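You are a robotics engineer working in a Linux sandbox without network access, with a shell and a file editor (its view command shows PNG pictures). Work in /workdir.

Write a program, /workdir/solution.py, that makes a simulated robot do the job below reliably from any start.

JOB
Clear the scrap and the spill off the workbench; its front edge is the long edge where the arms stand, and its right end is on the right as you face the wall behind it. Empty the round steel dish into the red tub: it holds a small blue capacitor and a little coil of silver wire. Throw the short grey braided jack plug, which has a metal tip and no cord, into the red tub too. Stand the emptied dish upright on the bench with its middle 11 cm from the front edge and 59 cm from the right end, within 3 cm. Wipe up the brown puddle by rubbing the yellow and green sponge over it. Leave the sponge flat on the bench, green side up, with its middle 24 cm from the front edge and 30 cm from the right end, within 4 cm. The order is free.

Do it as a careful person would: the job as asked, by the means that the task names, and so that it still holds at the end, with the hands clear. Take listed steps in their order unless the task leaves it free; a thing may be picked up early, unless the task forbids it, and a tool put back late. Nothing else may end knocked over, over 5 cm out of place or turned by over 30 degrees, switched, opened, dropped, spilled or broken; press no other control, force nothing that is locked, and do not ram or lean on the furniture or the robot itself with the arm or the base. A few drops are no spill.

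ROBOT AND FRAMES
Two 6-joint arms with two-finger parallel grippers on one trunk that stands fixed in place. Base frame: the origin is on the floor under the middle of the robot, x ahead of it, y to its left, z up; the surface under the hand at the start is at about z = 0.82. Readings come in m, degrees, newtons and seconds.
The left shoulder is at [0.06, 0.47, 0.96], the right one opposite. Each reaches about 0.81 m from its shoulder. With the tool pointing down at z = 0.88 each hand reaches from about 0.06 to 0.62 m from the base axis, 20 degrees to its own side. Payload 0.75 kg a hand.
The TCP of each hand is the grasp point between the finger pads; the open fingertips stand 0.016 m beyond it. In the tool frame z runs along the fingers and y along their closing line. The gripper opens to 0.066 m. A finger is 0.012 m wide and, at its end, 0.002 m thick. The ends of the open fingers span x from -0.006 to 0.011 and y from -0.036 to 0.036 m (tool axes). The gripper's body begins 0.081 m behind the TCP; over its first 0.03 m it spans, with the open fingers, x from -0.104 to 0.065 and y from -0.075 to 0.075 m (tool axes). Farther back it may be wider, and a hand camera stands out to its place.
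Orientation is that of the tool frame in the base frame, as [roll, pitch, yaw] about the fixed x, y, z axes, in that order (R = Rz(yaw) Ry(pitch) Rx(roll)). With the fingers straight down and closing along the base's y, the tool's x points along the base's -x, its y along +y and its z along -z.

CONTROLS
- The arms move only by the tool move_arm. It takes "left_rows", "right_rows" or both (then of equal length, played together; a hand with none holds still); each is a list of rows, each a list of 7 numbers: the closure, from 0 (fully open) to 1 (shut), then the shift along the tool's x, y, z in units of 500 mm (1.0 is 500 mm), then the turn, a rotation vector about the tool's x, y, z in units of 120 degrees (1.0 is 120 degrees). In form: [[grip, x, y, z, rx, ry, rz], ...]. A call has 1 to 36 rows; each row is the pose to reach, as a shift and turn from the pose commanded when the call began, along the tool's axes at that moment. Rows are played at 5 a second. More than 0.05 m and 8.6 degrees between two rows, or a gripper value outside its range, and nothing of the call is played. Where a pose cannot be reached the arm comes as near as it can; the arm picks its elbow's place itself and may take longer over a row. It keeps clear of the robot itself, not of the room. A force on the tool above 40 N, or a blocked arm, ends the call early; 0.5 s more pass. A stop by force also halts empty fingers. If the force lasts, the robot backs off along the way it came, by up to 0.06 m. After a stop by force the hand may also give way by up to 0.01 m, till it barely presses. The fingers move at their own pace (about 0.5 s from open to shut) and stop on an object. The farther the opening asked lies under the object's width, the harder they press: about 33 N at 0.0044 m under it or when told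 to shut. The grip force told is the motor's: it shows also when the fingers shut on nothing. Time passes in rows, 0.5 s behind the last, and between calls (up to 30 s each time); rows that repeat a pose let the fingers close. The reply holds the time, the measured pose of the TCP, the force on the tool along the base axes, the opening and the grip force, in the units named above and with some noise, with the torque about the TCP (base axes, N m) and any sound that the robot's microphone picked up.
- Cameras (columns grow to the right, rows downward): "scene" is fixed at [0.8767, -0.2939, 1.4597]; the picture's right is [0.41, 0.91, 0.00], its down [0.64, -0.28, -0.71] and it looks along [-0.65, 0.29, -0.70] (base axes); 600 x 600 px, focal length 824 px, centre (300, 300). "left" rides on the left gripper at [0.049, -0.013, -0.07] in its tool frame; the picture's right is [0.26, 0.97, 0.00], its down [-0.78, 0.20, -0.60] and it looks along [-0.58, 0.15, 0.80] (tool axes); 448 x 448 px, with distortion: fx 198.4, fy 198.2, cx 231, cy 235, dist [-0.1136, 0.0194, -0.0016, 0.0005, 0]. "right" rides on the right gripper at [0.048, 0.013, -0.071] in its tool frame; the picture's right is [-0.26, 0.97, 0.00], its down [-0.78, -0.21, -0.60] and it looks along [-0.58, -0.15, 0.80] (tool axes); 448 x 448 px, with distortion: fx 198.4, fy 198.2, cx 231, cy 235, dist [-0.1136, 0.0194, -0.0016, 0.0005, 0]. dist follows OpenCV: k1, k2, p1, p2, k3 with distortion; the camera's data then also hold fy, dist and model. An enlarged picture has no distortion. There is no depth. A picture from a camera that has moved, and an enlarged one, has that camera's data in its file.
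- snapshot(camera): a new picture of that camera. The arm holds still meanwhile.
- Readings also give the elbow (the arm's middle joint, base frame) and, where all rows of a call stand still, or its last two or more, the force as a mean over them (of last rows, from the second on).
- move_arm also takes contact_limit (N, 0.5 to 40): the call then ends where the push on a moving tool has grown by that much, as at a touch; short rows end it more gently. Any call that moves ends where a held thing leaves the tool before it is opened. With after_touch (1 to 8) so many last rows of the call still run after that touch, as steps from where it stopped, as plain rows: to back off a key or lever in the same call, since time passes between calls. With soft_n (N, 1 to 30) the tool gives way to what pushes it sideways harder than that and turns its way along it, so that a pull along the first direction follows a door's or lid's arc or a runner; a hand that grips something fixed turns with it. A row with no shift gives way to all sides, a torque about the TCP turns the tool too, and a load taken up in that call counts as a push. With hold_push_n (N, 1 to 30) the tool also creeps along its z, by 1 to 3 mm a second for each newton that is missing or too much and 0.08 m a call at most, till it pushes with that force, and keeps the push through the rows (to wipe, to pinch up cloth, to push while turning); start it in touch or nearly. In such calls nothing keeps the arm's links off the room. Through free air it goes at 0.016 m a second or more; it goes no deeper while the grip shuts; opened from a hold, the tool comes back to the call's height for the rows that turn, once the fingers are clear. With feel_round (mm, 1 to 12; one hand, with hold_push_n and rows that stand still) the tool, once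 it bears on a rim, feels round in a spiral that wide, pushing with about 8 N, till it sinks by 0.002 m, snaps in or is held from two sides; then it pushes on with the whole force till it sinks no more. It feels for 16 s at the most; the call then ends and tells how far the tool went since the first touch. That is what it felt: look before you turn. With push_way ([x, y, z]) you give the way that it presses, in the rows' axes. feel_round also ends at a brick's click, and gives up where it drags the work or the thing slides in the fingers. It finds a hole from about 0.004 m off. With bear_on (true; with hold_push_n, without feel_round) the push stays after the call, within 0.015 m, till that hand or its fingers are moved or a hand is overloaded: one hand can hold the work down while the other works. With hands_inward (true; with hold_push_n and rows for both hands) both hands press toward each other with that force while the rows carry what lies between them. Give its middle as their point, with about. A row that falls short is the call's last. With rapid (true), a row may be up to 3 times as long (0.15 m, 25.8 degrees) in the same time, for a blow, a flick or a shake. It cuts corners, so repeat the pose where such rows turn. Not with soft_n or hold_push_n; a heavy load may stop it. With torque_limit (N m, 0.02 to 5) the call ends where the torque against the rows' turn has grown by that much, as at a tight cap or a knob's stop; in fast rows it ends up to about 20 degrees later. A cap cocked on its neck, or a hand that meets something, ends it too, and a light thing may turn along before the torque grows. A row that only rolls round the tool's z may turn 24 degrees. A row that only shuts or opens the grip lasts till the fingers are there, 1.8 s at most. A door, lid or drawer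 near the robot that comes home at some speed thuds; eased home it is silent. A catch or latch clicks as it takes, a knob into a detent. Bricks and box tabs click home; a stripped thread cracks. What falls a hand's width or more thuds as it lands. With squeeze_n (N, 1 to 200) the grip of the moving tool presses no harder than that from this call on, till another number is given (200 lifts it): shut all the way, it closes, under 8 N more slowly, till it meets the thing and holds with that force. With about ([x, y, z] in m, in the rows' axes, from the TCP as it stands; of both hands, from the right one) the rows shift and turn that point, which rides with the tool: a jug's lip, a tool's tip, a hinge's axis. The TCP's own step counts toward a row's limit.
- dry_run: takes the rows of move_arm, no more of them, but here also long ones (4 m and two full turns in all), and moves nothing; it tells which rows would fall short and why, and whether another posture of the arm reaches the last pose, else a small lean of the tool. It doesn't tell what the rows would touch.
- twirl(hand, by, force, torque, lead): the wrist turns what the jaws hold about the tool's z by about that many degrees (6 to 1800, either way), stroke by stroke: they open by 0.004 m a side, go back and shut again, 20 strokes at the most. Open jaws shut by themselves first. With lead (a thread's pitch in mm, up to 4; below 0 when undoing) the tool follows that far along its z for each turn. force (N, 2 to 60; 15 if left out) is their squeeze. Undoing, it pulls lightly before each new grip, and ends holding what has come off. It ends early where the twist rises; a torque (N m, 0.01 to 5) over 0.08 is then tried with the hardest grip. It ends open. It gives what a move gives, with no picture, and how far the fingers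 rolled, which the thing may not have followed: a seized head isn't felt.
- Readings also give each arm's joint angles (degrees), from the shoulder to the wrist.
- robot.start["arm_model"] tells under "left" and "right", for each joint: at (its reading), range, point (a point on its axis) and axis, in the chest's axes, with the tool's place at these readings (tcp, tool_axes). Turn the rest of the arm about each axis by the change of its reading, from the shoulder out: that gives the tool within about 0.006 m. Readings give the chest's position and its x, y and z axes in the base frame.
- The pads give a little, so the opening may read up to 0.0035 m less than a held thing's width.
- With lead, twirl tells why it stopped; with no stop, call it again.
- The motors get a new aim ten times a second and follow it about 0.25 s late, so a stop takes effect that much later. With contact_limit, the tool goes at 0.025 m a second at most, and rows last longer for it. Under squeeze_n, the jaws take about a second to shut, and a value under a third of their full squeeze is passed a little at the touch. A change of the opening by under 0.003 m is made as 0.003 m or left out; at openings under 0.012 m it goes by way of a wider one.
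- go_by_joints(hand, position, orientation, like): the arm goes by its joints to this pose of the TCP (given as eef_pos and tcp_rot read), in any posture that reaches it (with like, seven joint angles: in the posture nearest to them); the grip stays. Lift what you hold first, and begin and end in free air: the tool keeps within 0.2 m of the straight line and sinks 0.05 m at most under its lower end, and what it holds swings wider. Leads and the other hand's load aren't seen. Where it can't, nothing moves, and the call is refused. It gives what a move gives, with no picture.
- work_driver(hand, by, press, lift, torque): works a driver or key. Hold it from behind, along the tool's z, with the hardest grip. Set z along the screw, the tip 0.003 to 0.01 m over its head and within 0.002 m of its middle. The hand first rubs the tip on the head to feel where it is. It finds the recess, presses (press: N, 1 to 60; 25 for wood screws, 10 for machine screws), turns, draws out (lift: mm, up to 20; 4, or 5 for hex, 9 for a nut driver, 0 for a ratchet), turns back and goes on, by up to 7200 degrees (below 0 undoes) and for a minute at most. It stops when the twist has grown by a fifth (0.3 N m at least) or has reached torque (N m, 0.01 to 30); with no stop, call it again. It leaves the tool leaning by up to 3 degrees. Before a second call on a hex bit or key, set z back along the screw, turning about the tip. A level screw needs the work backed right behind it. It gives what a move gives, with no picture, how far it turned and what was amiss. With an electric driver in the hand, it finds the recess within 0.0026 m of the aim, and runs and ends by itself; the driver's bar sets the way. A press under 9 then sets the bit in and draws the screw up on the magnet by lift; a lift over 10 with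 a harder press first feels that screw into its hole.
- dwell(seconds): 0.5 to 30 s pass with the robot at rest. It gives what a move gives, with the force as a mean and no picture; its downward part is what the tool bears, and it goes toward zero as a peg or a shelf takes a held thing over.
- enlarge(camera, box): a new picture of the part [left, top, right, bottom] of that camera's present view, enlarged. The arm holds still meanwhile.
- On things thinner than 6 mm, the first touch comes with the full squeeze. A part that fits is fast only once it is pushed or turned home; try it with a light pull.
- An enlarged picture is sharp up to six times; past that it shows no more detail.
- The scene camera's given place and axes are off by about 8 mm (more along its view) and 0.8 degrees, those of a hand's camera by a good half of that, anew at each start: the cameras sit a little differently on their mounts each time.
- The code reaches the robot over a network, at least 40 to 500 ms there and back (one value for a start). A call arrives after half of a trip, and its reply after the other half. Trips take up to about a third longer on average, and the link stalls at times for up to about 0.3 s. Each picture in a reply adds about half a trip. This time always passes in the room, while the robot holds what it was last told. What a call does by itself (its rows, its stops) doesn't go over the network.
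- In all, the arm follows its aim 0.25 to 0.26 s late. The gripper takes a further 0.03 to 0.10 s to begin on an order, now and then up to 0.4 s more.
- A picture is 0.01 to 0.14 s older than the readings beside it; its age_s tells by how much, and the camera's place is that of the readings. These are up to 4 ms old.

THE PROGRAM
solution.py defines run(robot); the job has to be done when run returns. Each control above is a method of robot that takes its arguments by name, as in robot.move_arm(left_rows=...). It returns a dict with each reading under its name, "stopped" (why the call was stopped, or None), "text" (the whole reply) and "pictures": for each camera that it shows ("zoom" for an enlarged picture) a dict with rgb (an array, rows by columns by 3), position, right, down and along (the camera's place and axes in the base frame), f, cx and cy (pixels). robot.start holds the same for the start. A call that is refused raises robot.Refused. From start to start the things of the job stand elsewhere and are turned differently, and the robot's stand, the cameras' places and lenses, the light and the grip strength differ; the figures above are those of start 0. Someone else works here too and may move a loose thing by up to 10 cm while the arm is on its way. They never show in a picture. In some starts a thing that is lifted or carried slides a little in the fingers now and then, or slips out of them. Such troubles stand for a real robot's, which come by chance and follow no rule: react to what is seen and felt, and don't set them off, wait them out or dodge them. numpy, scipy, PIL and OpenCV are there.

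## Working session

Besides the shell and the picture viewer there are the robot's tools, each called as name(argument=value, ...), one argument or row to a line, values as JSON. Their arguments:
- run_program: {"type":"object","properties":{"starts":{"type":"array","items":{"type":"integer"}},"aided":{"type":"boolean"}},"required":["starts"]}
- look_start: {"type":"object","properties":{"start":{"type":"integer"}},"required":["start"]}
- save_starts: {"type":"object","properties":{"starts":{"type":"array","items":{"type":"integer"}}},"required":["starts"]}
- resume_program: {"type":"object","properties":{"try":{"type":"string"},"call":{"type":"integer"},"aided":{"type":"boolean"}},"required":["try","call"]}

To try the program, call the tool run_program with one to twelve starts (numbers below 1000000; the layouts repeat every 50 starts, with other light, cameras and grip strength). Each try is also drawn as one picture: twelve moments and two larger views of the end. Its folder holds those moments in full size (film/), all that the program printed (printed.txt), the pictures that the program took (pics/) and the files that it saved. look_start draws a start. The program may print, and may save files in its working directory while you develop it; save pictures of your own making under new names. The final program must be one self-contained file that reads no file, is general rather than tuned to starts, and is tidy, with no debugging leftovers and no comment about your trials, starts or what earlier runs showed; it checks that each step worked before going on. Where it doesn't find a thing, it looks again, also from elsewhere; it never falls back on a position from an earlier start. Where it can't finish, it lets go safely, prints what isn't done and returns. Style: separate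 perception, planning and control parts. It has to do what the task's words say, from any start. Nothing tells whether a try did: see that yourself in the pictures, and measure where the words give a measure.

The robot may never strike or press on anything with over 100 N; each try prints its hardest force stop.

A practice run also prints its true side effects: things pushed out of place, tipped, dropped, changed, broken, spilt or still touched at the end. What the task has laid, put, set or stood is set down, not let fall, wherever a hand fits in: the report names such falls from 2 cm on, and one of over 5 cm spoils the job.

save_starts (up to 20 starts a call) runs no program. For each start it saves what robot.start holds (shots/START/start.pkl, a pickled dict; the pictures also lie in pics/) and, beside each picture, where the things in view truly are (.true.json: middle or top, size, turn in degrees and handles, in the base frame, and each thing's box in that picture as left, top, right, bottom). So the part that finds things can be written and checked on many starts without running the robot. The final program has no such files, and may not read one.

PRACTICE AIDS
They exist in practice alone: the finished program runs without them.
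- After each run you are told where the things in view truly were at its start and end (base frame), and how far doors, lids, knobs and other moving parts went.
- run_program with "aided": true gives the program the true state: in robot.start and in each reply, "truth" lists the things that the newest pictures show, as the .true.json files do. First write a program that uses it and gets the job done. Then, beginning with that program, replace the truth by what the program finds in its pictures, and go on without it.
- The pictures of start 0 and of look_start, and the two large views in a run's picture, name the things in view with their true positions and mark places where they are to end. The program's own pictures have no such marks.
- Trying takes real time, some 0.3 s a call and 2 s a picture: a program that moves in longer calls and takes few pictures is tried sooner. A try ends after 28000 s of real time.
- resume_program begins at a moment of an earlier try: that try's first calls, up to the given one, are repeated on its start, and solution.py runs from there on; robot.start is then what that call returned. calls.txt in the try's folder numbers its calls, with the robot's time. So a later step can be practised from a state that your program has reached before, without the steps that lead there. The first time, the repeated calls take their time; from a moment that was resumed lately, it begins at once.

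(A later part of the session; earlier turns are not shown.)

```bash
cd /workdir; cat src/00_head.py src/10_see.py
```

```text
"""Clears a workbench with two arms: scrap into the tub, dish and sponge to their places, puddle wiped up.

Perception  matches the grain of the bench top between the cameras. That yields one map of the bench,
            the true pose of a hand from one picture, and the places of the things.
Planning    chooses hands, grasps and paths that are in reach and clear of the things on the bench.
Control     moves the hands to true poses.
Job         runs the steps and checks each one.

Lengths are in metres and angles in degrees, in the robot's base frame.
"""
import copy
from dataclasses import dataclass, replace
from functools import cached_property

import cv2
import numpy as np
from scipy.ndimage import map_coordinates
from scipy.optimize import least_squares, minimize
from scipy.spatial.transform import Rotation

BENCH_Z = 0.82
HANDS = ("left", "right")

# Goals: distance from the front edge, distance from the right end.
DISH_GOAL = (0.11, 0.59)
SPONGE_GOAL = (0.24, 0.30)


@dataclass(frozen=True)
class Shape:
    """An upright prism with rounded corners."""
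    length: float
    width: float
    corner: float
    height: float


TUB = Shape(0.0895, 0.0895, 0.006, 0.055)
SPONGE = Shape(0.095, 0.065, 0.008, 0.031)
DISH = Shape(0.079, 0.079, 0.0395, 0.029)
PLUG = Shape(0.044, 0.007, 0.003, 0.007)
CAPACITOR = Shape(0.019, 0.0125, 0.002, 0.0125)
COIL = Shape(0.020, 0.014, 0.007, 0.006)

FULL_OPENING = 0.066
FINGERTIP = 0.016  # how far the fingertips stand beyond the TCP
X_AXIS, Y_AXIS, UP = np.eye(3)
FINGERS_DOWN = np.diag([-1.0, 1.0, -1.0])


class Failed(Exception):
    """A step could not be done."""


# ---------------------------------------------------------------- geometry

def turn(axis, degrees):
    """The rotation about an axis; either may be an array of many."""
    vectors = np.asarray(axis, float) * np.asarray(degrees, float)[..., None]
    return Rotation.from_rotvec(vectors.reshape(-1, 3), degrees=True).as_matrix().reshape(vectors.shape + (3,))


def turn_between(a, b):
    """The rotation vector, in base axes, that takes orientation a to b."""
    return Rotation.from_matrix(b @ a.T).as_rotvec(degrees=True)


def wrapped(degrees):
    return (degrees + 180) % 360 - 180


def heading(degrees):
    return np.stack([np.cos(np.radians(degrees)), np.sin(np.radians(degrees))], -1)


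def bearing(vector):
    return np.degrees(np.arctan2(vector[..., 1], vector[..., 0]))


def at_height(xy, height=0.0):
    """The point at this height over the bench."""
    xy = np.asarray(xy, float)[..., :2]
    return np.concatenate([xy, np.full(xy.shape[:-1] + (1,), BENCH_Z + height)], -1)


def distance(a, b):
    return float(np.linalg.norm(np.subtract(a, b)))


@dataclass(frozen=True, eq=False)
class Pose:
    """A position and an orientation, or arrays of many."""
    p: np.ndarray
    R: np.ndarray

    @classmethod
    def stack(cls, poses):
        return cls(np.array([pose.p for pose in poses]), np.array([pose.R for pose in poses]))

    def __getitem__(self, index):
        return Pose(self.p[index], self.R[index])

    def __matmul__(self, other):
        """Chains two poses, or carries points from this frame into its parent."""
        if isinstance(other, Pose):
            return Pose(self.p + (self.R @ other.p[..., None])[..., 0], self.R @ other.R)
        return (self.p if self.p.ndim == 1 else self.p[..., None, :]) + other @ np.swapaxes(self.R, -1, -2)

    def inverse(self):
        return Pose(-self.R.T @ self.p, self.R.T)

    def raised(self, height):
        return self.shifted(height * UP)

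    def shifted(self, shift):
        return Pose(self.p + shift, self.R)

    def nudged(self, change):
        """Shifted by the first three numbers and turned by the last three (radians)."""
        return Pose(self.p + change[:3], Rotation.from_rotvec(change[3:]).as_matrix() @ self.R)

    def toward(self, other, share):
        return Pose(self.p + share * (other.p - self.p), turn(turn_between(self.R, other.R), share) @ self.R)


@dataclass(frozen=True, eq=False)
class Thing:
    """A thing that rests on the bench; yaw is the heading of its length."""
    shape: Shape
    xy: np.ndarray
    yaw: float = 0.0

    @property
    def pose(self):
        return Pose(at_height(self.xy), turn(UP, self.yaw))

    def outside(self, points):
        """The signed distance of points from the footprint."""
        s = self.shape
        local = np.abs((np.asarray(points)[..., :2] - self.xy) @ heading(np.array([self.yaw, self.yaw + 90])).T)
        over = local - [s.length / 2 - s.corner, s.width / 2 - s.corner]
        return np.linalg.norm(np.maximum(over, 0), axis=-1) + np.minimum(over.max(-1), 0) - s.corner


# ---------------------------------------------------------------- perception: pictures

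# Hue range and least chroma, relative to the colour of the bench.
COLOURS = {"red": (-20, 25, 0.22), "brown": (42, 74, 0.16), "yellow to green": (73, 172, 0.24),
           "green": (128, 172, 0.24), "blue": (212, 275, 0.20)}
WORK_AREA = (np.array([0.17, -0.45]), np.array([0.68, 0.50]))


def blur(image, sigma):
    return cv2.GaussianBlur(np.asarray(image, np.float32), (0, 0), sigma)


def masked_blur(image, mask, sigma):
    return blur(image * mask, sigma) / (blur(mask, sigma) + 1e-4)


def grown(mask, radius):
    """The mask dilated, or eroded for a negative radius."""
    kernel = cv2.getStructuringElement(cv2.MORPH_ELLIPSE, (2 * abs(radius) + 1,) * 2)
    return (cv2.dilate if radius > 0 else cv2.erode)(mask.astype(np.uint8), kernel) > 0


def blobs(mask, least):
    """The connected parts of at least so many cells, the largest first."""
    count, labels, stats, _ = cv2.connectedComponentsWithStats(mask.astype(np.uint8))
    areas = stats[:, cv2.CC_STAT_AREA]
    return [labels == k for k in sorted(range(1, count), key=lambda k: -areas[k]) if areas[k] >= least]


def sample(image, uv):
    return map_coordinates(np.asarray(image, np.float32), np.moveaxis(uv[..., ::-1], -1, 0), order=1, mode="nearest")


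class Grid:
    """Square cells on the bench; rows run along x and columns along y."""

    def __init__(self, low, high, step=0.001):
        self.step = step
        self.low = np.round(np.asarray(low, float) / step) * step
        self.shape = tuple(np.maximum(np.round((np.asarray(high) - self.low) / step).astype(int), 2))

    @classmethod
    def around(cls, xy, radius, step=0.001):
        return cls(np.asarray(xy[:2]) - radius, np.asarray(xy[:2]) + radius, step)

    def place(self, cell):
        return self.low + np.asarray(cell) * self.step

    def cell(self, xy):
        return (np.asarray(xy)[..., :2] - self.low) / self.step

    def points(self, height=0.0):
        return at_height(self.place(np.moveaxis(np.indices(self.shape), 0, -1)), height)


class View:
    """A picture with its camera's pose. Colours are given relative to tint, the colour of the bench."""

    def __init__(self, picture, tint=None):
        self.rgb = np.asarray(picture["rgb"])
        axes = np.array([picture["right"], picture["down"], picture["along"]], float).T
        self.pose = Pose(np.array(picture["position"], float), Rotation.from_matrix(axes).as_matrix())
        self.focal = np.array([picture["f"], picture.get("fy", picture["f"])], float)
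        self.centre = np.array([picture["cx"], picture["cy"]], float) - 0.5
        self.distortion = np.array(picture.get("dist", np.zeros(5)), float)
        self.fingers = np.zeros(self.rgb.shape[:2], bool)
        self.tint = self._bench_colour() if tint is None else tint

    def _bench_colour(self):
        uv = np.moveaxis(np.indices(self.rgb.shape[:2])[::-1, 3::6, 3::6], 0, -1).reshape(-1, 2)
        xy = self.on_plane(uv)[:, :2]
        colours = self.rgb[uv[:, 1], uv[:, 0]].astype(float) + 4
        pale = (colours.mean(1) > 62) & (colours.min(1) > 0.55 * colours.max(1))
        on_bench = pale & np.all((xy > (0.28, -0.4)) & (xy < (0.6, 0.45)), axis=1)
        return np.median(colours[on_bench if on_bench.sum() > 60 else slice(None)], axis=0)

    def at(self, pose):
        view = copy.copy(self)
        view.pose = pose
        return view

    def project(self, points):
        q = (np.asarray(points) - self.pose.p) @ self.pose.R
        x, y = np.clip(np.moveaxis(q[..., :2] / np.maximum(q[..., 2:], 1e-4), -1, 0), -5, 5)
        k1, k2, p1, p2, k3 = self.distortion
        r = x * x + y * y
        radial = 1 + r * (k1 + r * (k2 + r * k3))
        bent = [x * radial + 2 * p1 * x * y + p2 * (r + 2 * x * x), y * radial + p1 * (r + 2 * y * y) + 2 * p2 * x * y]
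        return np.stack(bent, -1) * self.focal + self.centre

    def on_plane(self, uv, height=0.0):
        """Where the rays through these pixels meet the level plane at this height over the bench."""
        bent = ((np.asarray(uv, float) - self.centre) / self.focal).reshape(-1, 1, 2)
        steps = (cv2.TERM_CRITERIA_COUNT, 20, 0)
        flat = cv2.undistortPointsIter(bent, np.eye(3), self.distortion, None, None, steps).reshape(-1, 2)
        rays = np.c_[flat, np.ones(len(flat))] @ self.pose.R.T
        return self.pose.p + rays * ((BENCH_Z + height - self.pose.p[2]) / np.minimum(rays[:, 2:], -1e-3))

    def shows(self, uv):
        inside = np.all((uv > 1) & (uv < np.array(self.fingers.shape[::-1]) - 2), axis=-1)
        return inside & (sample(self.fingers, uv) < 0.01)

    def plan(self, grid, height, *images):
        """Which cells of a level plane are in view, then each image as seen from above on that plane."""
        uv = self.project(grid.points(height)).astype(np.float32)
        middle = self.on_plane(np.array(self.fingers.shape[::-1]) / 2, height)[0]
        sigma = max(0.4 * grid.step / self.pixel_size(middle), 0.1)
        warped = [cv2.remap(blur(image, sigma), uv, None, cv2.INTER_LINEAR, borderMode=cv2.BORDER_REPLICATE)
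                  for image in images]
        return self.shows(uv), *warped

    def pixel_size(self, points):
        """About how much of the bench one pixel covers at these points."""
        ray = np.asarray(points) - self.pose.p
        far = np.linalg.norm(ray, axis=-1)
        off_axis = np.maximum(ray @ self.pose.R[:, 2] / far, 0.05)
        return far / self.focal[0] * off_axis / np.sqrt(np.maximum(-ray[..., 2] / far, 0.01))

    @cached_property
    def light(self):
        return np.log((self.rgb.mean(-1, dtype=np.float32) + 4) / np.float32(self.tint.mean()))

    @cached_property
    def _hue_chroma(self):
        logs = np.log((blur(self.rgb, 0.7) + 4) / self.tint.astype(np.float32))
        a, b = logs[..., 0] - logs[..., 1], logs[..., 1] - logs[..., 2]
        return (np.degrees(np.arctan2(b, a)) + 60) % 360 - 60, np.hypot(a, b)

    @property
    def chroma(self):
        return self._hue_chroma[1]

    @property
    def black(self):
        """Where the robot itself, or another black thing, may hide something."""
        return self.fingers | ((self.light < -0.7) & (self.chroma < 0.22))

    def colour(self, name):
        low, high, least = COLOURS[name]
        hue, chroma = self._hue_chroma
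        return (hue > low) & (hue < high) & (chroma > least) & (self.light > -2.2) & ~self.fingers


# ---------------------------------------------------------------- perception: the bench and the cameras

def grain(view, grid):
    """The speckle of the bare bench at unit contrast, and the cells in which it shows."""
    seen, light, chroma = view.plan(grid, 0.0, view.light, view.chroma)
    smooth = blur(light, 2.0)
    other = ~seen | (blur(chroma, 1.5) > 0.15) | (smooth < -0.8) | (np.abs(smooth - blur(light, 5.0)) > 0.06)
    bare = ~grown(other, 3) & (view.pixel_size(grid.points()) < 0.003)
    speckle = (blur(light, 1.0) - masked_blur(light, bare, 4.0)) * bare
    contrast = np.sqrt(masked_blur(speckle ** 2, bare, 10))
    bare &= contrast > 0.003
    return np.clip(speckle / (contrast + 1e-4), -2.5, 2.5) * bare, bare


class BenchMap:
    """The grain of the bench top, against which a picture's true camera pose is found."""
    PATCH = 16

    def __init__(self):
        self.grid = Grid((0.02, -0.80), (0.86, 0.70))
        self.grain = np.zeros(self.grid.shape, np.float32)
        self.known = np.zeros(self.grid.shape, bool)

    def add(self, view, renew=False):
        speckle, bare = grain(view, self.grid)
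        new = bare if renew else bare & ~self.known
        self.grain[new] = speckle[new]
        self.known |= new

    def _matches(self, view, search):
        """Middles of patches where the view puts them, and where the map has them."""
        half, reach = self.PATCH, self.PATCH + search
        span, margin = min(0.42, 2.2 * (view.pose.p[2] - BENCH_Z)), (search + 2) * self.grid.step
        grid = Grid(np.maximum(view.pose.p[:2] - span, self.grid.low + margin),
                    np.minimum(view.pose.p[:2] + span, self.grid.place(self.grid.shape) - margin))
        speckle, bare = grain(view, grid)
        top, left = np.round(self.grid.cell(grid.low)).astype(int)
        known = self.known[top:top + bare.shape[0], left:left + bare.shape[1]]
        size = (2 * half + 1,) * 2
        usable = (cv2.blur(bare.astype(np.float32), size) > 0.65) & (cv2.blur(known.astype(np.float32), size) > 0.5)
        usable[:half] = usable[-half - 1:] = usable[:, :half] = usable[:, -half - 1:] = False
        stride = max(7, int(np.sqrt(usable.sum() / 70)))
        pairs = []
        for r, c in np.argwhere(usable[::stride, ::stride]) * stride:
            area = self.grain[top + r - reach:top + r + reach + 1, left + c - reach:left + c + reach + 1]
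            patch = speckle[r - half:r + half + 1, c - half:c + half + 1]
            score = cv2.matchTemplate(area, patch, cv2.TM_CCORR) / patch.size
            i, j = np.unravel_index(score.argmax(), score.shape)
            if score[i, j] > 0.25 and 0 < i < 2 * search and 0 < j < 2 * search:
                sides = np.array([[score[i - 1, j], score[i + 1, j]], [score[i, j - 1], score[i, j + 1]]])
                peak = (i, j) + (sides[:, 0] - sides[:, 1]) / (2 * sides.sum(1) - 4 * score[i, j] - 1e-9)
                pairs.append([grid.place((r, c)), grid.place((r, c) + peak - search)])
        return np.array(pairs).reshape(-1, 2, 2).transpose(1, 0, 2)

    def locate(self, guess, search=70):
        """The view at its true pose with its ties to the map (points, pixels), or None."""
        view = guess
        for cells, tolerance in ((search, 0.003), (10, 0.0015), (4, 0.001)):
            seen, mapped = self._matches(view, cells)
            fitting = cv2.findHomography(seen, mapped, cv2.RANSAC, tolerance, maxIters=4000)[1] if len(seen) > 9 else None
            if fitting is None or fitting.sum() < 10:
                return None
            fitting = fitting.ravel() > 0
            points, pixels = at_height(mapped[fitting]), view.project(at_height(seen[fitting]))

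            def misfit(change):
                pixel_errors = guess.at(guess.pose.nudged(change)).project(points) - pixels
                return np.r_[pixel_errors.ravel() / 0.5, change[:3] / 0.015, change[3:] / 0.08]

            change = least_squares(misfit, np.zeros(6), x_scale=[0.01] * 3 + [0.05] * 3, loss="soft_l1").x
            if np.linalg.norm(change[:3]) > 0.09 or np.linalg.norm(change[3:]) > 0.22:
                return None
            view = guess.at(guess.pose.nudged(change))
        view.ties = points, pixels
        return view


def adjust_scene_camera(scene, hand_views):
    """The scene camera's pose that agrees best with the hands' pictures and the arms' readings.

    hand_views holds, for each picture, the view as read, the TCP as read and the view located on the scene's map.
    """
    in_scene = [scene.project(located.ties[0]) for _, _, located in hand_views]

    def misfit(changes):
        changes = changes.reshape(-1, 6)
        camera = scene.at(scene.pose.nudged(changes[0]))
        errors = [changes[0, :3] @ scene.pose.R / (0.006, 0.006, 0.012), changes[0, 3:] / 0.01]
        for (read, tcp, located), uv, change in zip(hand_views, in_scene, changes[1:]):
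            pose = located.pose.nudged(change)
            errors += [(located.at(pose).project(camera.on_plane(uv)) - located.ties[1]).ravel() / 0.3,
                       (pose @ (read.pose.inverse() @ tcp) - tcp) / (0.008, 0.008, 0.005),
                       turn_between(read.pose.R, pose.R) / 4]
        return np.concatenate(errors)

    count = len(hand_views) + 1
    fit = least_squares(misfit, np.zeros(6 * count), x_scale=0.01, loss="soft_l1", max_nfev=25)
    return scene.pose.nudged(fit.x[:6])


@dataclass(frozen=True, eq=False)
class BenchEdges:
    """The bench's front right corner, the way into the bench and the way along it."""
    corner: np.ndarray
    inward: np.ndarray
    leftward: np.ndarray

    def place(self, from_front, from_right):
        return self.corner + from_front * self.inward + from_right * self.leftward

    def depth(self, xy):
        """How far points lie inside the nearer of the two edges."""
        offset = np.asarray(xy)[..., :2] - self.corner
        return np.minimum(offset @ self.inward, offset @ self.leftward)


def find_edges(views):
    """The bench top is where located views agree on the grain. None unless its front and right edges both show."""
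    grid = Grid((0.08, -0.80), (0.70, 0.45))
    grains, bares = zip(*(grain(view, grid) for view in views))
    witnesses = np.sum(bares, axis=0)
    agreement = (np.sum(grains, axis=0) ** 2 - np.sum(np.square(grains), axis=0)) / np.maximum(witnesses * (witnesses - 1), 1)
    top = blobs(grown(grown(blur(agreement, 4) > 0.22, -4), 4), 1500)
    if not top:
        return None
    top = np.any(top, axis=0)
    in_view = np.sum([view.plan(grid, 0.0)[0] & (view.pixel_size(grid.points()) < 0.0028) for view in views], axis=0)
    in_view = grown(in_view >= 2, -15)

    def border(axis):
        first, along = top.argmax(axis), np.arange(top.shape[1 - axis])
        cells = np.c_[first, along] if axis == 0 else np.c_[along, first]
        return grid.place(cells[top.any(axis) & in_view[tuple(cells.T)]])

    def line(points, normal):
        """Support and offset of the outermost straight run of border points."""
        offsets = np.sort(points @ normal)
        support = np.searchsorted(offsets, offsets + 0.005) - np.arange(len(offsets))
        if not len(offsets) or support.max() < 50:
            return 0, 0.0
        outer = np.flatnonzero(support >= 50)[0]
        best = outer + support[outer:np.searchsorted(offsets, offsets[outer] + 0.008)].argmax()
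        return support[best], np.median(offsets[best:best + support[best]])

    front, right = border(0), border(1)
    yaw = max(np.arange(-6, 6.1, 0.25), key=lambda yaw: line(front, heading(yaw))[0])
    support, offset = line(front, heading(yaw))
    if support < 150:
        return None
    on_edge = front[np.abs(front @ heading(yaw) - offset) < 0.005]
    yaw = -np.degrees(np.arctan(np.polyfit(on_edge[:, 1], on_edge[:, 0], 1)[0]))
    inward, leftward = heading(yaw), heading(yaw + 90)
    support, end = line(right, leftward)
    if not support or (grid.place(np.argwhere(top)) @ leftward < end - 0.015).sum() > 300:
        return None
    blind_strip = 0.004
    return BenchEdges((np.median(on_edge @ inward) - blind_strip) * inward + (end - blind_strip) * leftward, inward, leftward)


def finger_edges(opening, side):
    """Three edges of a finger's outline in the tool frame, as (from, to): lower edge, tip and outer ridge."""
    low, high = (np.array([x, side * opening / 2, FINGERTIP - 0.001]) for x in (-0.0042, 0.0054))
    outer = high + (0, side * 0.0019, 0)
    return [(low + 0.03 * np.array([-0.357, side * 0.102, -1]), low), (low, high),
            (outer, outer + 0.018 * np.array([0.2, side * 0.456, -1]))]


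def calibrate_mount(view, mount, opening):
    """The camera's true pose in the tool frame, from the fingers' outline against the bench; None if it is unclear."""
    shares = np.linspace(0.1, 0.9, 9)[:, None]
    edges = [(a + shares * (b - a), side) for side in (-1, 1) for a, b in finger_edges(opening, side)]
    points = np.concatenate([edge for edge, _ in edges])
    outward = []
    for edge, side in edges:
        first, last = view.at(mount).project(edge[[0, -1]])
        outward += [side * np.array([last[1] - first[1], first[0] - last[0]]) / distance(first, last)] * len(edge)
    outward = np.array(outward)

    def contrast(shifts, light, gap):
        uv = view.at(mount).project(points - np.reshape(shifts, (-1, 1, 3)))
        return np.clip(sample(light, uv + gap * outward) - sample(light, uv - gap * outward), -0.3, 1.0).mean(1)

    brightness = np.exp(view.light)
    shifts = np.moveaxis(np.mgrid[-12:13, -12:13, -12:13:2], 0, -1).reshape(-1, 3) * 0.001
    rough = shifts[contrast(shifts, blur(brightness, 1.2), 2.0).argmax()]
    sharp = blur(brightness, 0.6)
    fit = minimize(lambda shift: -contrast(shift, sharp, 1.0)[0], rough, method="Nelder-Mead",
                   options={"initial_simplex": rough + 0.001 * np.eye(4, 3), "xatol": 2e-5, "fatol": 1e-5})
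    return mount.shifted(fit.x) if contrast(fit.x, sharp, 3.0)[0] > 0.35 else None


def finger_mask(view, mount, opening):
    """The pixels of a hand camera's view that its own fingers cover."""
    mask = np.zeros(view.rgb.shape[:2], np.uint8)
    for side in (-1, 1):
        (lower, low), _, (outer, ridge) = finger_edges(opening, side)
        root = [low + 2.6 * (lower - low), outer + 3.6 * (ridge - outer)]
        outline = np.concatenate([np.linspace(a, b, 12) for a, b in ((root[0], low), (outer, root[1]))])
        uv = view.at(mount).project(outline)
        far = uv[[-1, 0]] + [[side * 900, 500], [0, 900]]
        cv2.fillPoly(mask, [np.round(np.r_[uv, far]).astype(np.int32)], 1)
    dark = [part for part in blobs(grown(view.black, -2), 400) if (part & (mask > 0)).any()]
    near = grown(mask, int(0.22 * view.focal[0])) if dark else False
    return grown((mask > 0) | (np.any(dark, axis=0) & near), 3)
```

```bash
cd /workdir; cat src/15_things.py src/20_plan.py
```

```text
# ---------------------------------------------------------------- perception: the things

def search_grid(near, radius, step=0.001):
    return Grid(*WORK_AREA, step) if near is None else Grid.around(near, radius, step)


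def beyond_outline(view, thing, points):
    """How far points on the plane of a thing's top lie outside the thing's outline."""
    shape, eye = thing.shape, view.pose.p
    angles = np.arange(0, 360, 1.5)
    normals = heading(thing.yaw + angles)
    halves = np.array([shape.length, shape.width]) / 2 - shape.corner
    top = normals @ thing.xy + np.abs(heading(angles)) @ halves + shape.corner
    shrink = (eye[2] - BENCH_Z - shape.height) / (eye[2] - BENCH_Z - 0.0015)
    foot = normals @ eye[:2] + shrink * (top - normals @ eye[:2])
    return (points[:, :2] @ normals.T - np.maximum(top, foot)).max(1)


def find_prism(view, shape, body, top, near, radius):
    """The prism whose outline fits a blob of the mask body best and whose top shows the mask top; or None."""
    grid = search_grid(near, radius + 0.11)
    seen, body, top, black = view.plan(grid, shape.height, body, top, view.black)
    open_view = grown(seen & ~grown(grown(black > 0.5, -6), 8), -1)
    best, best_score = None, 0.6
    for blob in blobs(grown(grown(seen & (blur(body, 0.8) > 0.5), 3), -3), 0.3e6 * shape.length * shape.width)[:4]:
        contours = cv2.findContours(blob.astype(np.uint8), cv2.RETR_EXTERNAL, cv2.CHAIN_APPROX_NONE)[0]
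        cells = max(contours, key=len)[::2, 0, ::-1]
        points = grid.place(cells[open_view[tuple(cells.T)]])
        if len(points) < 40:
            continue
        middle = grid.place(np.argwhere(blob).mean(0))
        sharpness = max(0.001, view.pixel_size(at_height(middle)))

        def misfit(x):
            return np.r_[beyond_outline(view, Thing(shape, x[:2], x[2]), points) - x[3], 2 * x[3]]

        lean = (middle - view.pose.p[:2]) * shape.height / (view.pose.p[2] - BENCH_Z - shape.height)
        fits = [least_squares(misfit, [*(middle + lean / 2), yaw, 0], x_scale=[0.001, 0.001, 1, 0.001], loss="cauchy",
                              f_scale=1.5 * sharpness, max_nfev=25, bounds=([-9, -9, -900, -0.003], [9, 9, 900, 0.003]))
                for yaw in range(0, 90 if shape.length == shape.width else 180, 22)]
        fit = min(fits, key=lambda fit: fit.cost)
        thing = Thing(shape, fit.x[:2], fit.x[2] % 180)
        on_outline = np.abs(fit.fun) < 0.0008 + sharpness
        face = (thing.outside(grid.points()) < -0.003) & open_view
        score = on_outline.sum() * 2 * grid.step / (shape.length + shape.width)
        if (face.sum() > 500 and top[face].mean() > 0.88 and on_outline.mean() > 0.6 and score > best_score
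                and (near is None or distance(thing.xy, near) < radius)):
            best, best_score = thing, score
    return best


def find_tub(view, near=None, radius=0.15):
    red = view.colour("red")
    return find_prism(view, TUB, red, red | view.black, near, radius)


def find_sponge(view, near=None, radius=0.15):
    """The sponge, if it lies green side up."""
    return find_prism(view, SPONGE, view.colour("yellow to green"), view.colour("green"), near, radius)


def rim_strength(view, light, dish_poses):
    """For each pose of the dish's foot, how sharp an edge runs along its rim, and the share of the rim in view."""
    spokes = np.c_[heading(np.arange(0, 360, 4.0)), np.zeros(90)]
    rings = np.array([spokes * (DISH.corner + gap) + DISH.height * UP for gap in (-0.0013, 0, 0.0013)])
    uv = view.project(np.array([pose @ rings for pose in dish_poses]))
    inner, middle, outer = np.moveaxis(sample(light, uv), 1, 0)
    shown = view.shows(uv[:, 1])
    edge = np.tanh((np.abs(inner - middle) + np.abs(outer - middle)) / 0.5) * shown
    return edge.sum(1) / np.maximum(shown.sum(1), 30), shown.mean(1)


def find_dish(view, near=None, radius=0.15):
    """The upright dish, by its round rim about a smooth, colourless inside; or None."""
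    grid = search_grid(near, radius + 0.05)
    seen, light, chroma, black = view.plan(grid, DISH.height, view.light, view.chroma, view.black)
    usable = grown(seen, -2)
    dx, dy = np.gradient(blur(light, 0.9))
    slope = (dx + 1j * dy) ** 2
    edge = slope / (np.abs(slope) + 0.03 ** 2) * usable
    size = int(DISH.corner / grid.step) + 4
    offsets = np.add.outer(np.arange(-size, size + 1), 1j * np.arange(-size, size + 1))
    ring = np.exp(-0.5 * ((np.abs(offsets) - DISH.corner / grid.step) / 1.2) ** 2)
    radial = ring / ring.sum() * np.exp(2j * np.angle(offsets))
    inside = np.abs(offsets) < DISH.corner / grid.step - 3

    def gather(image, kernel):
        return cv2.filter2D(np.float32(image), -1, np.float32(kernel), borderType=cv2.BORDER_CONSTANT)

    shown = gather(usable, ring / ring.sum())
    score = (gather(edge.real, radial.real) + gather(edge.imag, radial.imag)) / np.maximum(shown, 0.6)
    unlike_steel = gather(usable & ((chroma > 0.2) | (black > 0.5)), inside / inside.sum())
    gleam = gather(usable & (blur(light, 1.5) > 0.15), inside / inside.sum()) / np.maximum(shown, 0.4)
    score *= (unlike_steel < 0.3) & (gleam > 0.07) & (gleam < 0.8) & (shown > 0.4)
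    if near is not None:
        score *= np.linalg.norm(grid.points()[..., :2] - near, axis=-1) < radius
    if score.max() < 0.27:
        return None
    xy = grid.place(np.unravel_index(score.argmax(), score.shape))
    trials = xy + np.moveaxis(np.mgrid[-6:7, -6:7], 0, -1).reshape(-1, 2) * 0.0003
    strength = rim_strength(view, view.light, [Thing(DISH, trial).pose for trial in trials])[0]
    return Thing(DISH, trials[strength.argmax()])


def strays(view, grid, height):
    """Small things that lie alone on the bench, as (Thing with its measured size, its cells)."""
    seen, light, chroma, black = view.plan(grid, height, view.light, view.chroma, view.black)
    per_mm = 0.001 / grid.step
    large = blobs(grown((chroma > 0.2) | (black > 0.5), -int(2 * per_mm)), 350 * per_mm ** 2)
    usable = seen & ~grown(np.any(large, axis=0), int(4 * per_mm)) if large else seen
    ground = masked_blur(light, usable, 5 * per_mm)
    detail = blur(np.abs(blur(light, 0.7 * per_mm) - blur(light, 2 * per_mm)), 3 * per_mm)
    speckled = detail > 0.5 * np.median(detail[usable]) if usable.any() else usable
    for _ in range(2):
        oddness = np.sqrt(blur((blur(light, 0.5 * per_mm) - ground) ** 2 * usable, 1.3 * per_mm))
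        usual = np.median(oddness[usable]) if usable.any() else 1.0
        odd = usable & (oddness > 0.045 + 1.7 * usual)
        ground = masked_blur(light, usable & ~grown(odd, int(per_mm)), 6 * per_mm)
    found = []
    for blob in blobs(grown(grown(odd, int(2 * per_mm)), -int(2 * per_mm)), 50 * per_mm ** 2):
        cells = np.argwhere(blob)
        if len(cells) > 1100 * per_mm ** 2:
            continue
        points = grid.place(cells)
        weights = np.minimum(oddness[blob], 0.3)
        axes = np.linalg.eigh(np.cov(points.T, aweights=weights))[1].T[::-1]
        low, high = np.percentile(points @ axes.T, [1, 99], axis=0)
        middle = [(low[0] + high[0]) / 2, np.average(points @ axes[1], weights=weights)] @ axes
        thing = Thing(Shape(*(high - low), 0.0, 2 * height), middle, bearing(axes[0]))
        margin = 12 * int(per_mm)
        window = tuple(slice(max(a - margin, 0), b + margin) for a, b in zip(cells.min(0), cells.max(0)))
        around = grown(blob[window], 7 * int(per_mm)) & ~grown(blob[window], 2 * int(per_mm))
        if (usable & ~odd & speckled & (np.abs(ground) < 0.55))[window][around].mean() > 0.72:
            found.append((thing, blob, oddness[blob].mean(), np.median(chroma[blob])))
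    return found


def find_plugs(view, near=None, radius=0.15):
    """Grey things of the plug's size that lie alone on the bench, the likeliest first."""
    fine = near is not None and view.pixel_size(at_height(near)) < 0.0008
    ranked = []
    for thing, _, oddness, chroma in strays(view, search_grid(near, radius + 0.04, 0.0005 if fine else 0.001), PLUG.height / 2):
        length, width = thing.shape.length, thing.shape.width
        if 0.026 < length < 0.054 and 0.007 < width < 0.024 and length > 1.9 * width and chroma < 0.2:
            if near is None or distance(thing.xy, near) < radius:
                ranked.append((abs(length - PLUG.length) - 0.05 * min(oddness, 0.3), Thing(PLUG, thing.xy, thing.yaw)))
    return [thing for _, thing in sorted(ranked, key=lambda pair: pair[0])]


def find_puddle(view):
    """The places that the puddle covers, or None. Glints on it are filled in."""
    grid = Grid(*WORK_AREA)
    seen, brown = view.plan(grid, 0.0, view.colour("brown") & (view.light < -0.15))
    for blob in blobs(grown(grown(grown(seen & (brown > 0.5), -1), 6), -5), 700):
        hull = np.zeros(grid.shape, np.uint8)
        cv2.fillConvexPoly(hull, cv2.convexHull(np.argwhere(blob)[:, ::-1].astype(np.int32)), 1)
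        if grown(hull, -14).any():
            return grid.place(np.argwhere(hull[::2, ::2]) * 2)
    return None


# ---------------------------------------------------------------- planning: reach and clearance

def excess(value, easy, limit):
    """Zero up to easy, one at limit, and prohibitive beyond it."""
    share = np.maximum((value - easy) / (limit - easy), 0)
    return np.where(share > 1, 100 + share, share ** 2)


FEASIBLE = 100  # plans that cost less break no limit


class Arm:
    """One arm's geometry, and how its true tool pose lies against the readings."""

    def __init__(self, model, chest):
        points = np.array(model["point"]) + chest
        self.shoulder = points[1]
        self.upper, self.fore = distance(points[1], points[3]), distance(points[3], points[5])
        self.hand = distance(points[5], np.add(model["tcp"], chest))
        self.offset, self.twist = np.zeros(3), np.eye(3)

    def true(self, read):
        return Pose(read.p + self.offset, self.twist @ read.R)

    def as_read(self, true):
        return Pose(true.p - self.offset, self.twist.T @ true.R)

    def outward(self, xy):
        """The heading from the shoulder to a place."""
        return bearing(np.asarray(xy)[..., :2] - self.shoulder[:2])

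    def posture(self, poses):
        """Stretch (1 is a straight arm), the upper arm's lean, the three wrist angles and points along the forearm."""
        read = self.as_read(poses)
        wrist = read.p - self.hand * read.R[..., 2]
        out, up = np.linalg.norm(wrist[..., :2] - self.shoulder[:2], axis=-1), wrist[..., 2] - self.shoulder[2]
        span = np.hypot(out, up)
        bend = np.arccos(np.clip((span ** 2 - self.upper ** 2 - self.fore ** 2) / (2 * self.upper * self.fore), -1, 1))
        lean = np.arctan2(out, up) - np.arctan2(self.fore * np.sin(bend), self.upper + self.fore * np.cos(bend))
        forearm = turn(UP, self.outward(wrist)) @ turn(Y_AXIS, np.degrees(lean + bend))
        m = np.swapaxes(forearm, -1, -2) @ read.R
        angles = np.degrees([np.arctan2(m[..., 1, 2], m[..., 0, 2]), np.arccos(np.clip(m[..., 2, 2], -1, 1)),
                             np.arctan2(m[..., 2, 1], -m[..., 2, 0])])
        links = wrist[..., None, :] - np.array([0, 0.08, 0.16])[:, None] * forearm[..., None, :, 2]
        return span / (self.upper + self.fore), np.degrees(lean), angles, links

    def strain(self, poses):
        """The cost of poses by how near they bring the joints to their ends."""
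        stretch, lean, (swivel, bend, roll), _ = self.posture(poses)
        return (excess(stretch, 0.90, 0.985) + excess(-stretch, -0.42, -0.30) + excess(lean, 62, 77)
                + excess(-bend, -38, -16) + excess(bend, 105, 121)
                + excess(np.abs(swivel), 90, 160) + excess(np.abs(roll), 90, 165))


def tool_orientation(yaw, tilt=0.0, lean_heading=None):
    """Fingers down, closing across the heading yaw, then tilted so that they point towards lean_heading (or yaw)."""
    axis = at_height(heading((yaw if lean_heading is None else lean_heading) - 90.0), -BENCH_Z)
    return turn(axis, tilt) @ turn(UP, yaw) @ FINGERS_DOWN


def finger_points(opening):
    """Points on the fingers' hull in the tool frame, from the tips up."""
    back = np.array([0, 0.008, 0.016, 0.026, 0.038, 0.052, 0.07])
    return np.array([(x, side * (opening / 2 + y), FINGERTIP - 0.001 - b) for b in back for side in (-1, 1)
                     for x in (-0.005 - 0.3 * b, 0.006 + 0.22 * b) for y in (0, 0.002 + 0.48 * b)])


BODY_POINTS = np.array([(x, y, z) for x in (-0.104, -0.06, -0.02, 0.025, 0.065) for y in (-0.075, -0.037, 0, 0.037, 0.075)
                        for z in (-0.081, -0.111)]
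                       + [(0.05 * c, 0.05 * s, -0.16) for c, s in heading(np.arange(0, 360, 60))])
FOREARM_RADIUS = 0.045
PLATFORM_FRONT, PLATFORM_TOP = 0.19, 0.90


def hull_points(shape):
    """Points round the foot and the top of a shape, in its own frame."""
    spokes = heading(np.arange(15, 360, 30.0))
    ring = np.sign(spokes) * (np.array([shape.length, shape.width]) / 2 - shape.corner) + shape.corner * spokes
    ring = np.r_[ring, (ring + np.roll(ring, 1, axis=0)) / 2]
    return np.concatenate([np.c_[ring, np.full(len(ring), z)] for z in (0, shape.height)])


class Room:
    """What stands in the way."""

    def __init__(self, things):
        self.things = [thing for thing in things if thing is not None]

    def plus(self, *things):
        return Room([*self.things, *things])

    def gap(self, points):
        """The least distance of each set of points from the things and from the robot's own platform."""
        gaps = [np.maximum(points[..., 0] - PLATFORM_FRONT, points[..., 2] - PLATFORM_TOP)]
        gaps += [np.maximum(thing.outside(points), points[..., 2] - BENCH_Z - thing.shape.height) for thing in self.things]
        return np.min(gaps, axis=0).min(-1)

    def cost(self, arm, poses, opening, load=None, touched=()):
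        """The cost of tool poses by reach and clearance. Fingers and load may come near the things in touched."""
        whole = self.plus(*touched)
        body, links = poses @ BODY_POINTS, arm.posture(poses)[3]
        body_gap = np.minimum(whole.gap(body), body[..., 2].min(-1) - BENCH_Z)
        link_gap = np.minimum(whole.gap(links), links[..., 2].min(-1) - BENCH_Z) - FOREARM_RADIUS
        low_points = finger_points(opening) if load is None else np.r_[finger_points(opening), load]
        return (arm.strain(poses) + excess(-body_gap, -0.03, -0.004) + excess(-link_gap, -0.05, -0.01)
                + excess(-self.gap(poses @ low_points), -0.018, -0.002))


def arm_yaw(arm, pose):
    """The tool's yaw, counted so that the way from one value to another stays within the wrist's range."""
    outward = arm.outward(pose.p)
    return outward + wrapped(bearing(pose.R[:, 1]) - 90 - outward)


def route(arm, room, start, goal, opening, load=None):
    """The lowest clear path of the form up, across, down; as poses, with its cost."""
    swing = arm_yaw(arm, goal) - arm_yaw(arm, start)
    unswung = Pose(goal.p, turn(UP, -swing) @ goal.R)
    count = 2 + int(max(distance(start.p, goal.p) / 0.015, abs(swing) / 8))
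    across = [start.toward(unswung, share) for share in np.linspace(0, 1, count)]
    across = Pose.stack([Pose(pose.p, turn(UP, swing * share) @ pose.R) for pose, share in zip(across, np.linspace(0, 1, count))])
    options = []
    for least in min(start.p[2], goal.p[2]) + np.arange(0, 0.15, 0.01):
        path = across.shifted(np.maximum(least - across.p[:, 2:], 0) * UP)
        options.append((room.cost(arm, path, opening, load)[1:].max() + 4 * (least - BENCH_Z), path))
    cost, path = min(options, key=lambda option: option[0])
    return [path[k] for k in range(count)] + [goal], cost


# ---------------------------------------------------------------- planning: the steps

@dataclass(frozen=True, eq=False)
class Grasp:
    """A tool pose on a thing, given in the thing's own frame."""
    hand: str
    on_thing: Pose
    opening: float
    cost: float

    def pose(self, thing):
        return thing.pose @ self.on_thing


def with_tips_at(xy, height, orientation, opening):
    """The tool pose with the middle of its fingertips over xy and their lowest corner at this height."""
    tips = finger_points(opening)[:8] @ orientation.T
    return Pose(at_height(xy, height - tips[:, 2].min()) - FINGERTIP * orientation[:, 2] * (1, 1, 0), orientation)


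def grasp_cost(arm, room, thing, pose, opening, hover):
    poses = Pose.stack([pose.raised(height) for height in (0, hover / 2, hover)])
    return room.cost(arm, poses, opening, touched=[thing]).max(0)


def plan_pinches(arms, room, thing, opening, tip_height, hover):
    """Grasps across a thing's width, the best first."""
    grasps = []
    for hand, arm in arms.items():
        for yaw in (thing.yaw, thing.yaw + 180):
            leans = [(tilt, yaw) for tilt in (0, 12, -12, 24, -24, 36)] + [(tilt, yaw + side) for tilt in (8, 16) for side in (90, -90)]
            for tilt, lean_heading in leans:
                pose = with_tips_at(thing.xy, tip_height, tool_orientation(yaw, tilt, lean_heading), opening)
                awkward = abs(tilt) / 30 if lean_heading == yaw else tilt / 8
                cost = grasp_cost(arm, room, thing, pose, opening, hover) + awkward
                grasps.append(Grasp(hand, thing.pose.inverse() @ pose, opening, cost))
    return sorted(grasps, key=lambda grasp: grasp.cost)


def plan_drop(arm, room, tub, held, opening):
    """The tool poses over and in the tub for letting go of a small thing, and their cost; held are its points."""
    options = []
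    points = np.r_[finger_points(opening), held]
    for tilt in (0, 10, 20, 30, 40):
        for yaw in arm.outward(tub.xy) + np.array([0, -30, 30]):
            orientation = tool_orientation(yaw, tilt, arm.outward(tub.xy))
            for height in (0.016, 0.026, 0.036, 0.046):
                pose = with_tips_at(tub.xy + heading(arm.outward(tub.xy)) * np.tan(np.radians(tilt)) * (TUB.height - height) / 2,
                                    height, orientation, opening)
                placed = pose @ points
                pose = pose.raised(max(BENCH_Z + 0.008 - placed[:, 2].min(), 0))
                placed = pose @ points
                free = np.maximum(-tub.outside(placed) - 0.003, placed[:, 2] - BENCH_Z - TUB.height).min()
                over = pose.raised(BENCH_Z + TUB.height + 0.02 - placed[:, 2].min())
                cost = room.cost(arm, Pose.stack([pose, over]), opening, touched=[tub]).max()
                options.append((cost + excess(-free, -0.016, -0.006) + 25 * height + tilt / 60, over, pose))
    return min(options, key=lambda option: option[0])


DISH_OPENING = 0.026
DISH_HOVER = 0.065
POUR_TILTS = np.arange(0, 131, 10)
POUR_YAWS = np.arange(-180, 180, 10)


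def rim_grip(tilt, side):
    """The tool's pose in the dish's frame for a grip on its wall; the fingers point along x, tilted from upright."""
    orientation = tool_orientation(0.0, tilt)
    tip_height = 0.010
    middle = 0.55 * (DISH.height - tip_height) * np.tan(np.radians(tilt))
    pose = with_tips_at((middle, side * (DISH.corner - 0.002)), tip_height, orientation, 0.0)
    return pose.raised(-BENCH_Z)


def plan_dish_stand(arm, room, xy, grip, opening):
    """The dish's yaw that best suits taking or leaving it at a place with this grip; as (cost, Thing)."""
    yaws = np.arange(0, 360, 7.5)
    dish = Thing(DISH, np.asarray(xy))
    poses = Pose(np.tile(at_height(xy), (len(yaws), 1)), turn(UP, yaws)) @ grip
    costs = np.max([room.cost(arm, poses.raised(height), opening, touched=[dish]) for height in (0, 0.03, DISH_HOVER)], axis=0)
    costs += np.abs(wrapped(bearing(poses.R[..., 1]) - 90 - arm.outward(xy))) / 300
    return costs.min(), replace(dish, yaw=yaws[costs.argmin()])


def plan_pour(arm, room, tub, grip):
    """Tool poses that tip the held dish over the tub, from level to past upright, and their cost.

    For each part of the rim that could serve as the lip, the dish's yaw along the way is found by dynamic programming.
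    """
    load = grip.inverse() @ hull_points(DISH)
    tilts = POUR_TILTS[:, None] + 0.0 * POUR_YAWS
    yaws = arm.outward(tub.xy) + POUR_YAWS + 0.0 * tilts
    apart = np.abs(np.subtract.outer(POUR_YAWS, POUR_YAWS))
    best = (np.inf, None)
    for lip_angle in bearing(grip.p) + np.arange(75, 286, 15):
        lip = np.r_[DISH.corner * heading(lip_angle), DISH.height]
        orientations = turn(UP, yaws) @ turn(np.r_[heading(lip_angle + 90), 0], tilts)
        lips = at_height(tub.xy - 0.012 * heading(yaws + lip_angle), TUB.height + 0.014)
        lips[..., 2] += DISH.height * np.maximum(np.cos(np.radians(tilts)), 0)
        poses = Pose(lips - orientations @ lip, orientations) @ grip
        costs = room.plus(tub).cost(arm, poses, 0.005, load)
        wrist = arm.posture(poses)[2]
        total, ways = costs[0], []
        for k in range(1, len(POUR_TILTS)):
            swing = np.abs(wrist[:, k, :, None] - wrist[:, k - 1, None, :]).max(0)
            step = total + excess(apart, 0, 21) / (2 if POUR_TILTS[k] < 70 else 1) + excess(swing, 15, 45)
            ways.append(step.argmin(1))
            total = step.min(1) + costs[k]
        columns = [total.argmin()]
        for way in ways[::-1]:
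            columns.insert(0, way[columns[0]])
        cost = total.min() if total.min() >= FEASIBLE else total.min() / 6
        if cost < best[0]:
            best = (cost, [poses[k, column] for k, column in enumerate(columns)])
    return best


def plan_dish_grasp(arms, room, dish, destination, tub=None):
    """The best grip for bringing the dish to a place, by way of a pour into the tub if one is given."""
    options = []
    for hand, arm in arms.items():
        for tilt in (15, 28, 40):
            for side in (-1, 1):
                grip = rim_grip(tilt, side)
                cost, turned = plan_dish_stand(arm, room.plus(tub), dish.xy, grip, DISH_OPENING)
                cost += plan_dish_stand(arm, room.plus(tub), destination, grip, DISH_OPENING)[0]
                if tub is not None and cost < FEASIBLE:
                    cost += plan_pour(arm, room, tub, grip)[0]
                options.append(Grasp(hand, dish.pose.inverse() @ turned.pose @ grip, DISH_OPENING, cost))
    return min(options, key=lambda grasp: grasp.cost)
```

```bash
cd /workdir; cat dev/lib.py dev/base0.py dev/exp1.py dev/t_plan.py dev/t_scene.py dev/t2.py; ls runs/005_start1 runs/005_start1/pics | head -60
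```

```text
import glob,sys,pickle,time,json
sys.path.insert(0,'/workdir/dev')
from mont import mont
from truth import truth,start
for _f in sorted(glob.glob('/workdir/src/*.py')): exec(compile(open(_f).read(),_f,'exec'))
def readpose(r,h): return Pose(np.array(r[h+'_eef_pos']),Rotation.from_euler('xyz',r[h+'_tcp_rot'],degrees=True).as_matrix())
def tyaw(t):
    if 'yaw' in t: return t['yaw']
    c=np.array(t['corners']); e=c[1]-c[0]; e2=c[2]-c[1]
    return bearing(e2 if np.linalg.norm(e2)>np.linalg.norm(e) else e)
import numpy as np, pickle, time, cv2
from scipy.spatial.transform import Rotation as Rot
DOWN=np.diag([-1.,1,-1])
def rz(a): return Rot.from_euler('z',a,degrees=True).as_matrix()
def ry(a): return Rot.from_euler('y',a,degrees=True).as_matrix()
def rx(a): return Rot.from_euler('x',a,degrees=True).as_matrix()
class A:
    def __init__(s,robot):
        s.robot=robot; s.r=robot.start; s.g={'left':0,'right':0}; s.log=[('start',None,robot.start)]
    def pose(s,h):
        return np.array(s.r[h+'_eef_pos']), Rot.from_euler('xyz',s.r[h+'_tcp_rot'],degrees=True).as_matrix()
    def go(s,h,p1=None,R1=None,g=None,step=0.03,ang=7,hold=2,**kw):
        p0,R0=s.pose(h)
        if p1 is None: p1=p0
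        if R1 is None: R1=R0
        if g is not None: s.g[h]=g
        d=R0.T@(np.array(p1)-p0); w=Rot.from_matrix(R0.T@R1).as_rotvec(degrees=True)
        n=int(max(1,np.ceil(np.linalg.norm(d)/step),np.ceil(np.linalg.norm(w)/ang)))
        rows=[[s.g[h]]+list(d*k/n/0.5)+list(w*k/n/120) for k in range(1,n+1)]
        rows=(rows+[rows[-1]]*hold)[:36]
        s.r=s.robot.move_arm(**{h+'_rows':rows},**kw)
        p,R=s.pose(h)
        print(h,s.r['time_s'],'to',np.round(p1,4),'err mm',np.round((p-p1)*1000,1),'deg',np.round(Rot.from_matrix(R@R1.T).as_rotvec(degrees=True),1),'F',s.r[h+'_force'],'w',s.r[h+'_width'],s.r[h+'_gripper_force'],s.r['stopped'])
        return s.r
    def snap(s,c,tag=''):
        r=s.robot.snapshot(camera=c); s.log.append((tag,s.r,r)); return r
    def zoom(s,c,box,tag=''):
        r=s.robot.enlarge(camera=c,box=box); s.log.append((tag+' zoom '+c,s.r,r)); return r
    def save(s): pickle.dump(s.log,open('log.pkl','wb'))
def run(robot):
    a=A(robot)
    T={t['name']:t for t in robot.start['truth']}
    off=np.array(T['steel dish']['centre'])-[0.48,-0.13,0.834]; off[2]=0
    P=lambda *p: np.array(p)+off
    for h in('left','right'):
        a.zoom(h,[110,130,350,370],'open')
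    h='left'
    a.go(h,P(0.35,0.20,1.0),DOWN); a.snap(h,'high')
    for yaw,tilt in ((0,0),(-40,0),(-90,0),(40,0),(90,0),(-40,0),(-40,20),(-40,40),(-40,0)):
        a.go(h,P(0.34,0.10,0.92),rz(yaw)@ry(-tilt)@DOWN); a.snap(h,'pose %d %d'%(yaw,tilt))
    a.go(h,P(0.33,0.05,0.85),rz(-40)@DOWN,g=0.5); a.snap(h,'half'); a.zoom(h,[150,130,310,290],'half')
    a.go(h,g=0.9); a.snap(h,'narrow'); a.zoom(h,[150,130,310,290],'narrow')
    a.go(h,P(0.33,0.05,0.815),step=0.003,contact_limit=6,hold=0); a.snap(h,'touch')
    a.go(h,a.pose(h)[0]+[0,0,0.02]); a.snap(h,'up')
    a.go(h,P(0.33,0.05,0.815),step=0.002,contact_limit=3,hold=0); a.snap(h,'touch3')
    a.go(h,P(0.33,0.05,0.95),g=0)
    a.go(h,[0.30,0.45,1.05],DOWN); 
    h='right'
    a.go(h,[0.30,a.pose(h)[0][1],1.08],DOWN)
    a.go(h,[0.32,-0.45,1.08],DOWN); a.snap(h,'end'); a.snap('scene','clear')
    a.go(h,P(0.36,-0.30,1.0),DOWN); a.snap(h,'end2')
    for yaw,tilt in ((0,0),(40,0),(90,0),(-40,0),(40,0),(40,20),(40,40),(40,0)):
        a.go(h,P(0.44,-0.15,0.93),rz(yaw)@ry(-tilt)@DOWN); a.snap(h,'pose %d %d'%(yaw,tilt))
    a.go(h,P(0.33,0.0,0.93),rz(55)@ry(-15)@DOWN,g=0.5);
    a.go(h,P(0.33,0.0,0.85)); a.snap(h,'half'); a.zoom(h,[150,130,310,290],'half')
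    a.go(h,g=0.9); a.snap(h,'narrow'); a.zoom(h,[150,130,310,290],'narrow')
    a.go(h,P(0.33,0.0,0.815),step=0.003,contact_limit=6,hold=0); a.snap(h,'touch')
    a.go(h,P(0.33,0.0,0.95),g=0)
    a.save()
from lib import *
s=start(0); arms={h:Arm(s['arm_model'][h],np.array(s['chest position'])) for h in HANDS}
for h in HANDS: print(s[h+'_joint angles'],[np.round(x,2) for x in arms[h].posture(readpose(s,h))[:3]])
for i in range(30):
    T=truth(i); mk=lambda n,sh: Thing(sh,np.array(T[n]['centre'][:2]),tyaw(T[n]))
    tub,dish,sp,plug=mk('red battery recycling tub',TUB),mk('steel dish',DISH),mk('sponge',SPONGE),mk('braided jack plug',PLUG)
    off=dish.xy-[0.48,-0.13]; t0=time.time()
    gp=plan_pinches(arms,Room([tub,dish,sp]),plug,0.026,0.001,0.05)[0]
    dr=plan_drop(arms[gp.hand],Room([dish,sp]),tub,gp.on_thing.inverse()@hull_points(PLUG),0.02)
    g=plan_dish_grasp(arms,Room([sp]),dish,off+[0.35,0.05],tub)
    c,P=plan_pour(arms[g.hand],Room([sp]),tub,g.on_thing)
    gs=plan_pinches(arms,Room([tub]),sp,0.066,0.01,0.06)[0]
    tl=lambda R: np.degrees(np.arccos(-R[2,2]))
    w=arms[g.hand].posture(Pose.stack(P))
    print(i,'plug %s %.1f t%d drop %.1f h%.3f t%d'%(gp.hand[0],gp.cost,tl(gp.on_thing.R),dr[0],dr[2].p[2]-.835,tl(dr[2].R)),'| dish %s %.1f t%d pour %.1f'%(g.hand[0],g.cost,tl(g.on_thing.R),c),'end',np.round(w[2][:,-1]),'%.2f'%w[0].max(),'| sp %s %.1f t%d'%(gs.hand[0],gs.cost,tl(gs.on_thing.R)),'%.1fs'%(time.time()-t0))
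from lib import *
for i in range(30):
    s=start(i); T=truth(i); v=View(s['pictures']['scene']); t0=time.time()
    out=[]
    pl=find_plugs(v)
    for n,th,m in (('red battery recycling tub',find_tub(v),90),('sponge',find_sponge(v),180),('steel dish',find_dish(v),0),('braided jack plug',pl[0] if pl else None,180)):
        if th is None: out.append('%-18s'%'NONE'); continue
        e=(th.xy-T[n]['centre'][:2])*1000
        out.append('%5.1f %5.1f %5.1f '%(*e,((th.yaw-tyaw(T[n])+m/2)%m-m/2) if m else 0))
    p=find_puddle(v)
    print('%2d'%i,'|'.join(out),len(pl),None if p is None else (np.round(p.mean(0)-T['steel dish']['centre'][:2],3),len(p)*4),'%.1fs'%(time.time()-t0))
from lib import *
ims=[]
def box(im,v,P,lo,hi,col):
    c=np.array([[x,y,z] for x in(lo[0],hi[0]) for y in(lo[1],hi[1]) for z in(lo[2],hi[2])]); uv=(v.project(P@c)-o)*k
    for a in range(8):
        for b in range(a):
            if bin(a^b).count('1')==1: cv2.line(im,tuple(uv[a].astype(int)),tuple(uv[b].astype(int)),col,1,cv2.LINE_AA)
for i,h in ((4,'left'),(14,'left'),(13,'left'),(7,'right'),(17,'right'),(19,'right')):
    s=start(i); v=View(s['pictures']['scene']); P=readpose(s,h)
    c=v.project(P@np.array([-0.01,0,-0.08])); o=(c-130).astype(int); k=2.2
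    im=cv2.warpAffine((255*(v.rgb/255.)**0.5).astype(np.uint8)[...,::-1],np.array([[k,0,-o[0]*k],[0,k,-o[1]*k]]),(572,572),flags=cv2.INTER_CUBIC)
    box(im,v,P,(-0.035,-0.075,-0.111),(0.035,0.075,-0.081),(0,0,255)); box(im,v,P,(-0.104,-0.025,-0.135),(-0.035,0.025,-0.081),(0,255,0)); box(im,v,P,(0.035,-0.03,-0.111),(0.065,0.03,-0.055),(255,128,0))
    ims.append(im)
mont(ims,3,'m1.png')
runs/005_start1:
calls.txt
film
film.png
log.pkl
pics
printed.txt
solution.py

runs/005_start1/pics:
000_left.json
000_left.png
000_right.json
000_right.png
000_scene.json
000_scene.png
001_zoom.json
001_zoom.png
002_zoom.json
002_zoom.png
004_left.json
004_left.png
007_left.json
007_left.png
009_left.json
009_left.png
012_left.json
012_left.png
015_left.json
015_left.png
017_left.json
017_left.png
020_left.json
020_left.png
022_left.json
022_left.png
024_left.json
024_left.png
027_left.json
027_left.png
029_left.json
029_left.png
030_zoom.json
030_zoom.png
032_left.json
032_left.png
033_zoom.json
033_zoom.png
036_left.json
036_left.png
038_left.json
038_left.png
040_left.json
040_left.png
047_right.json
047_right.png
048_scene.json
048_scene.png
050_right.json
050_right.png
```

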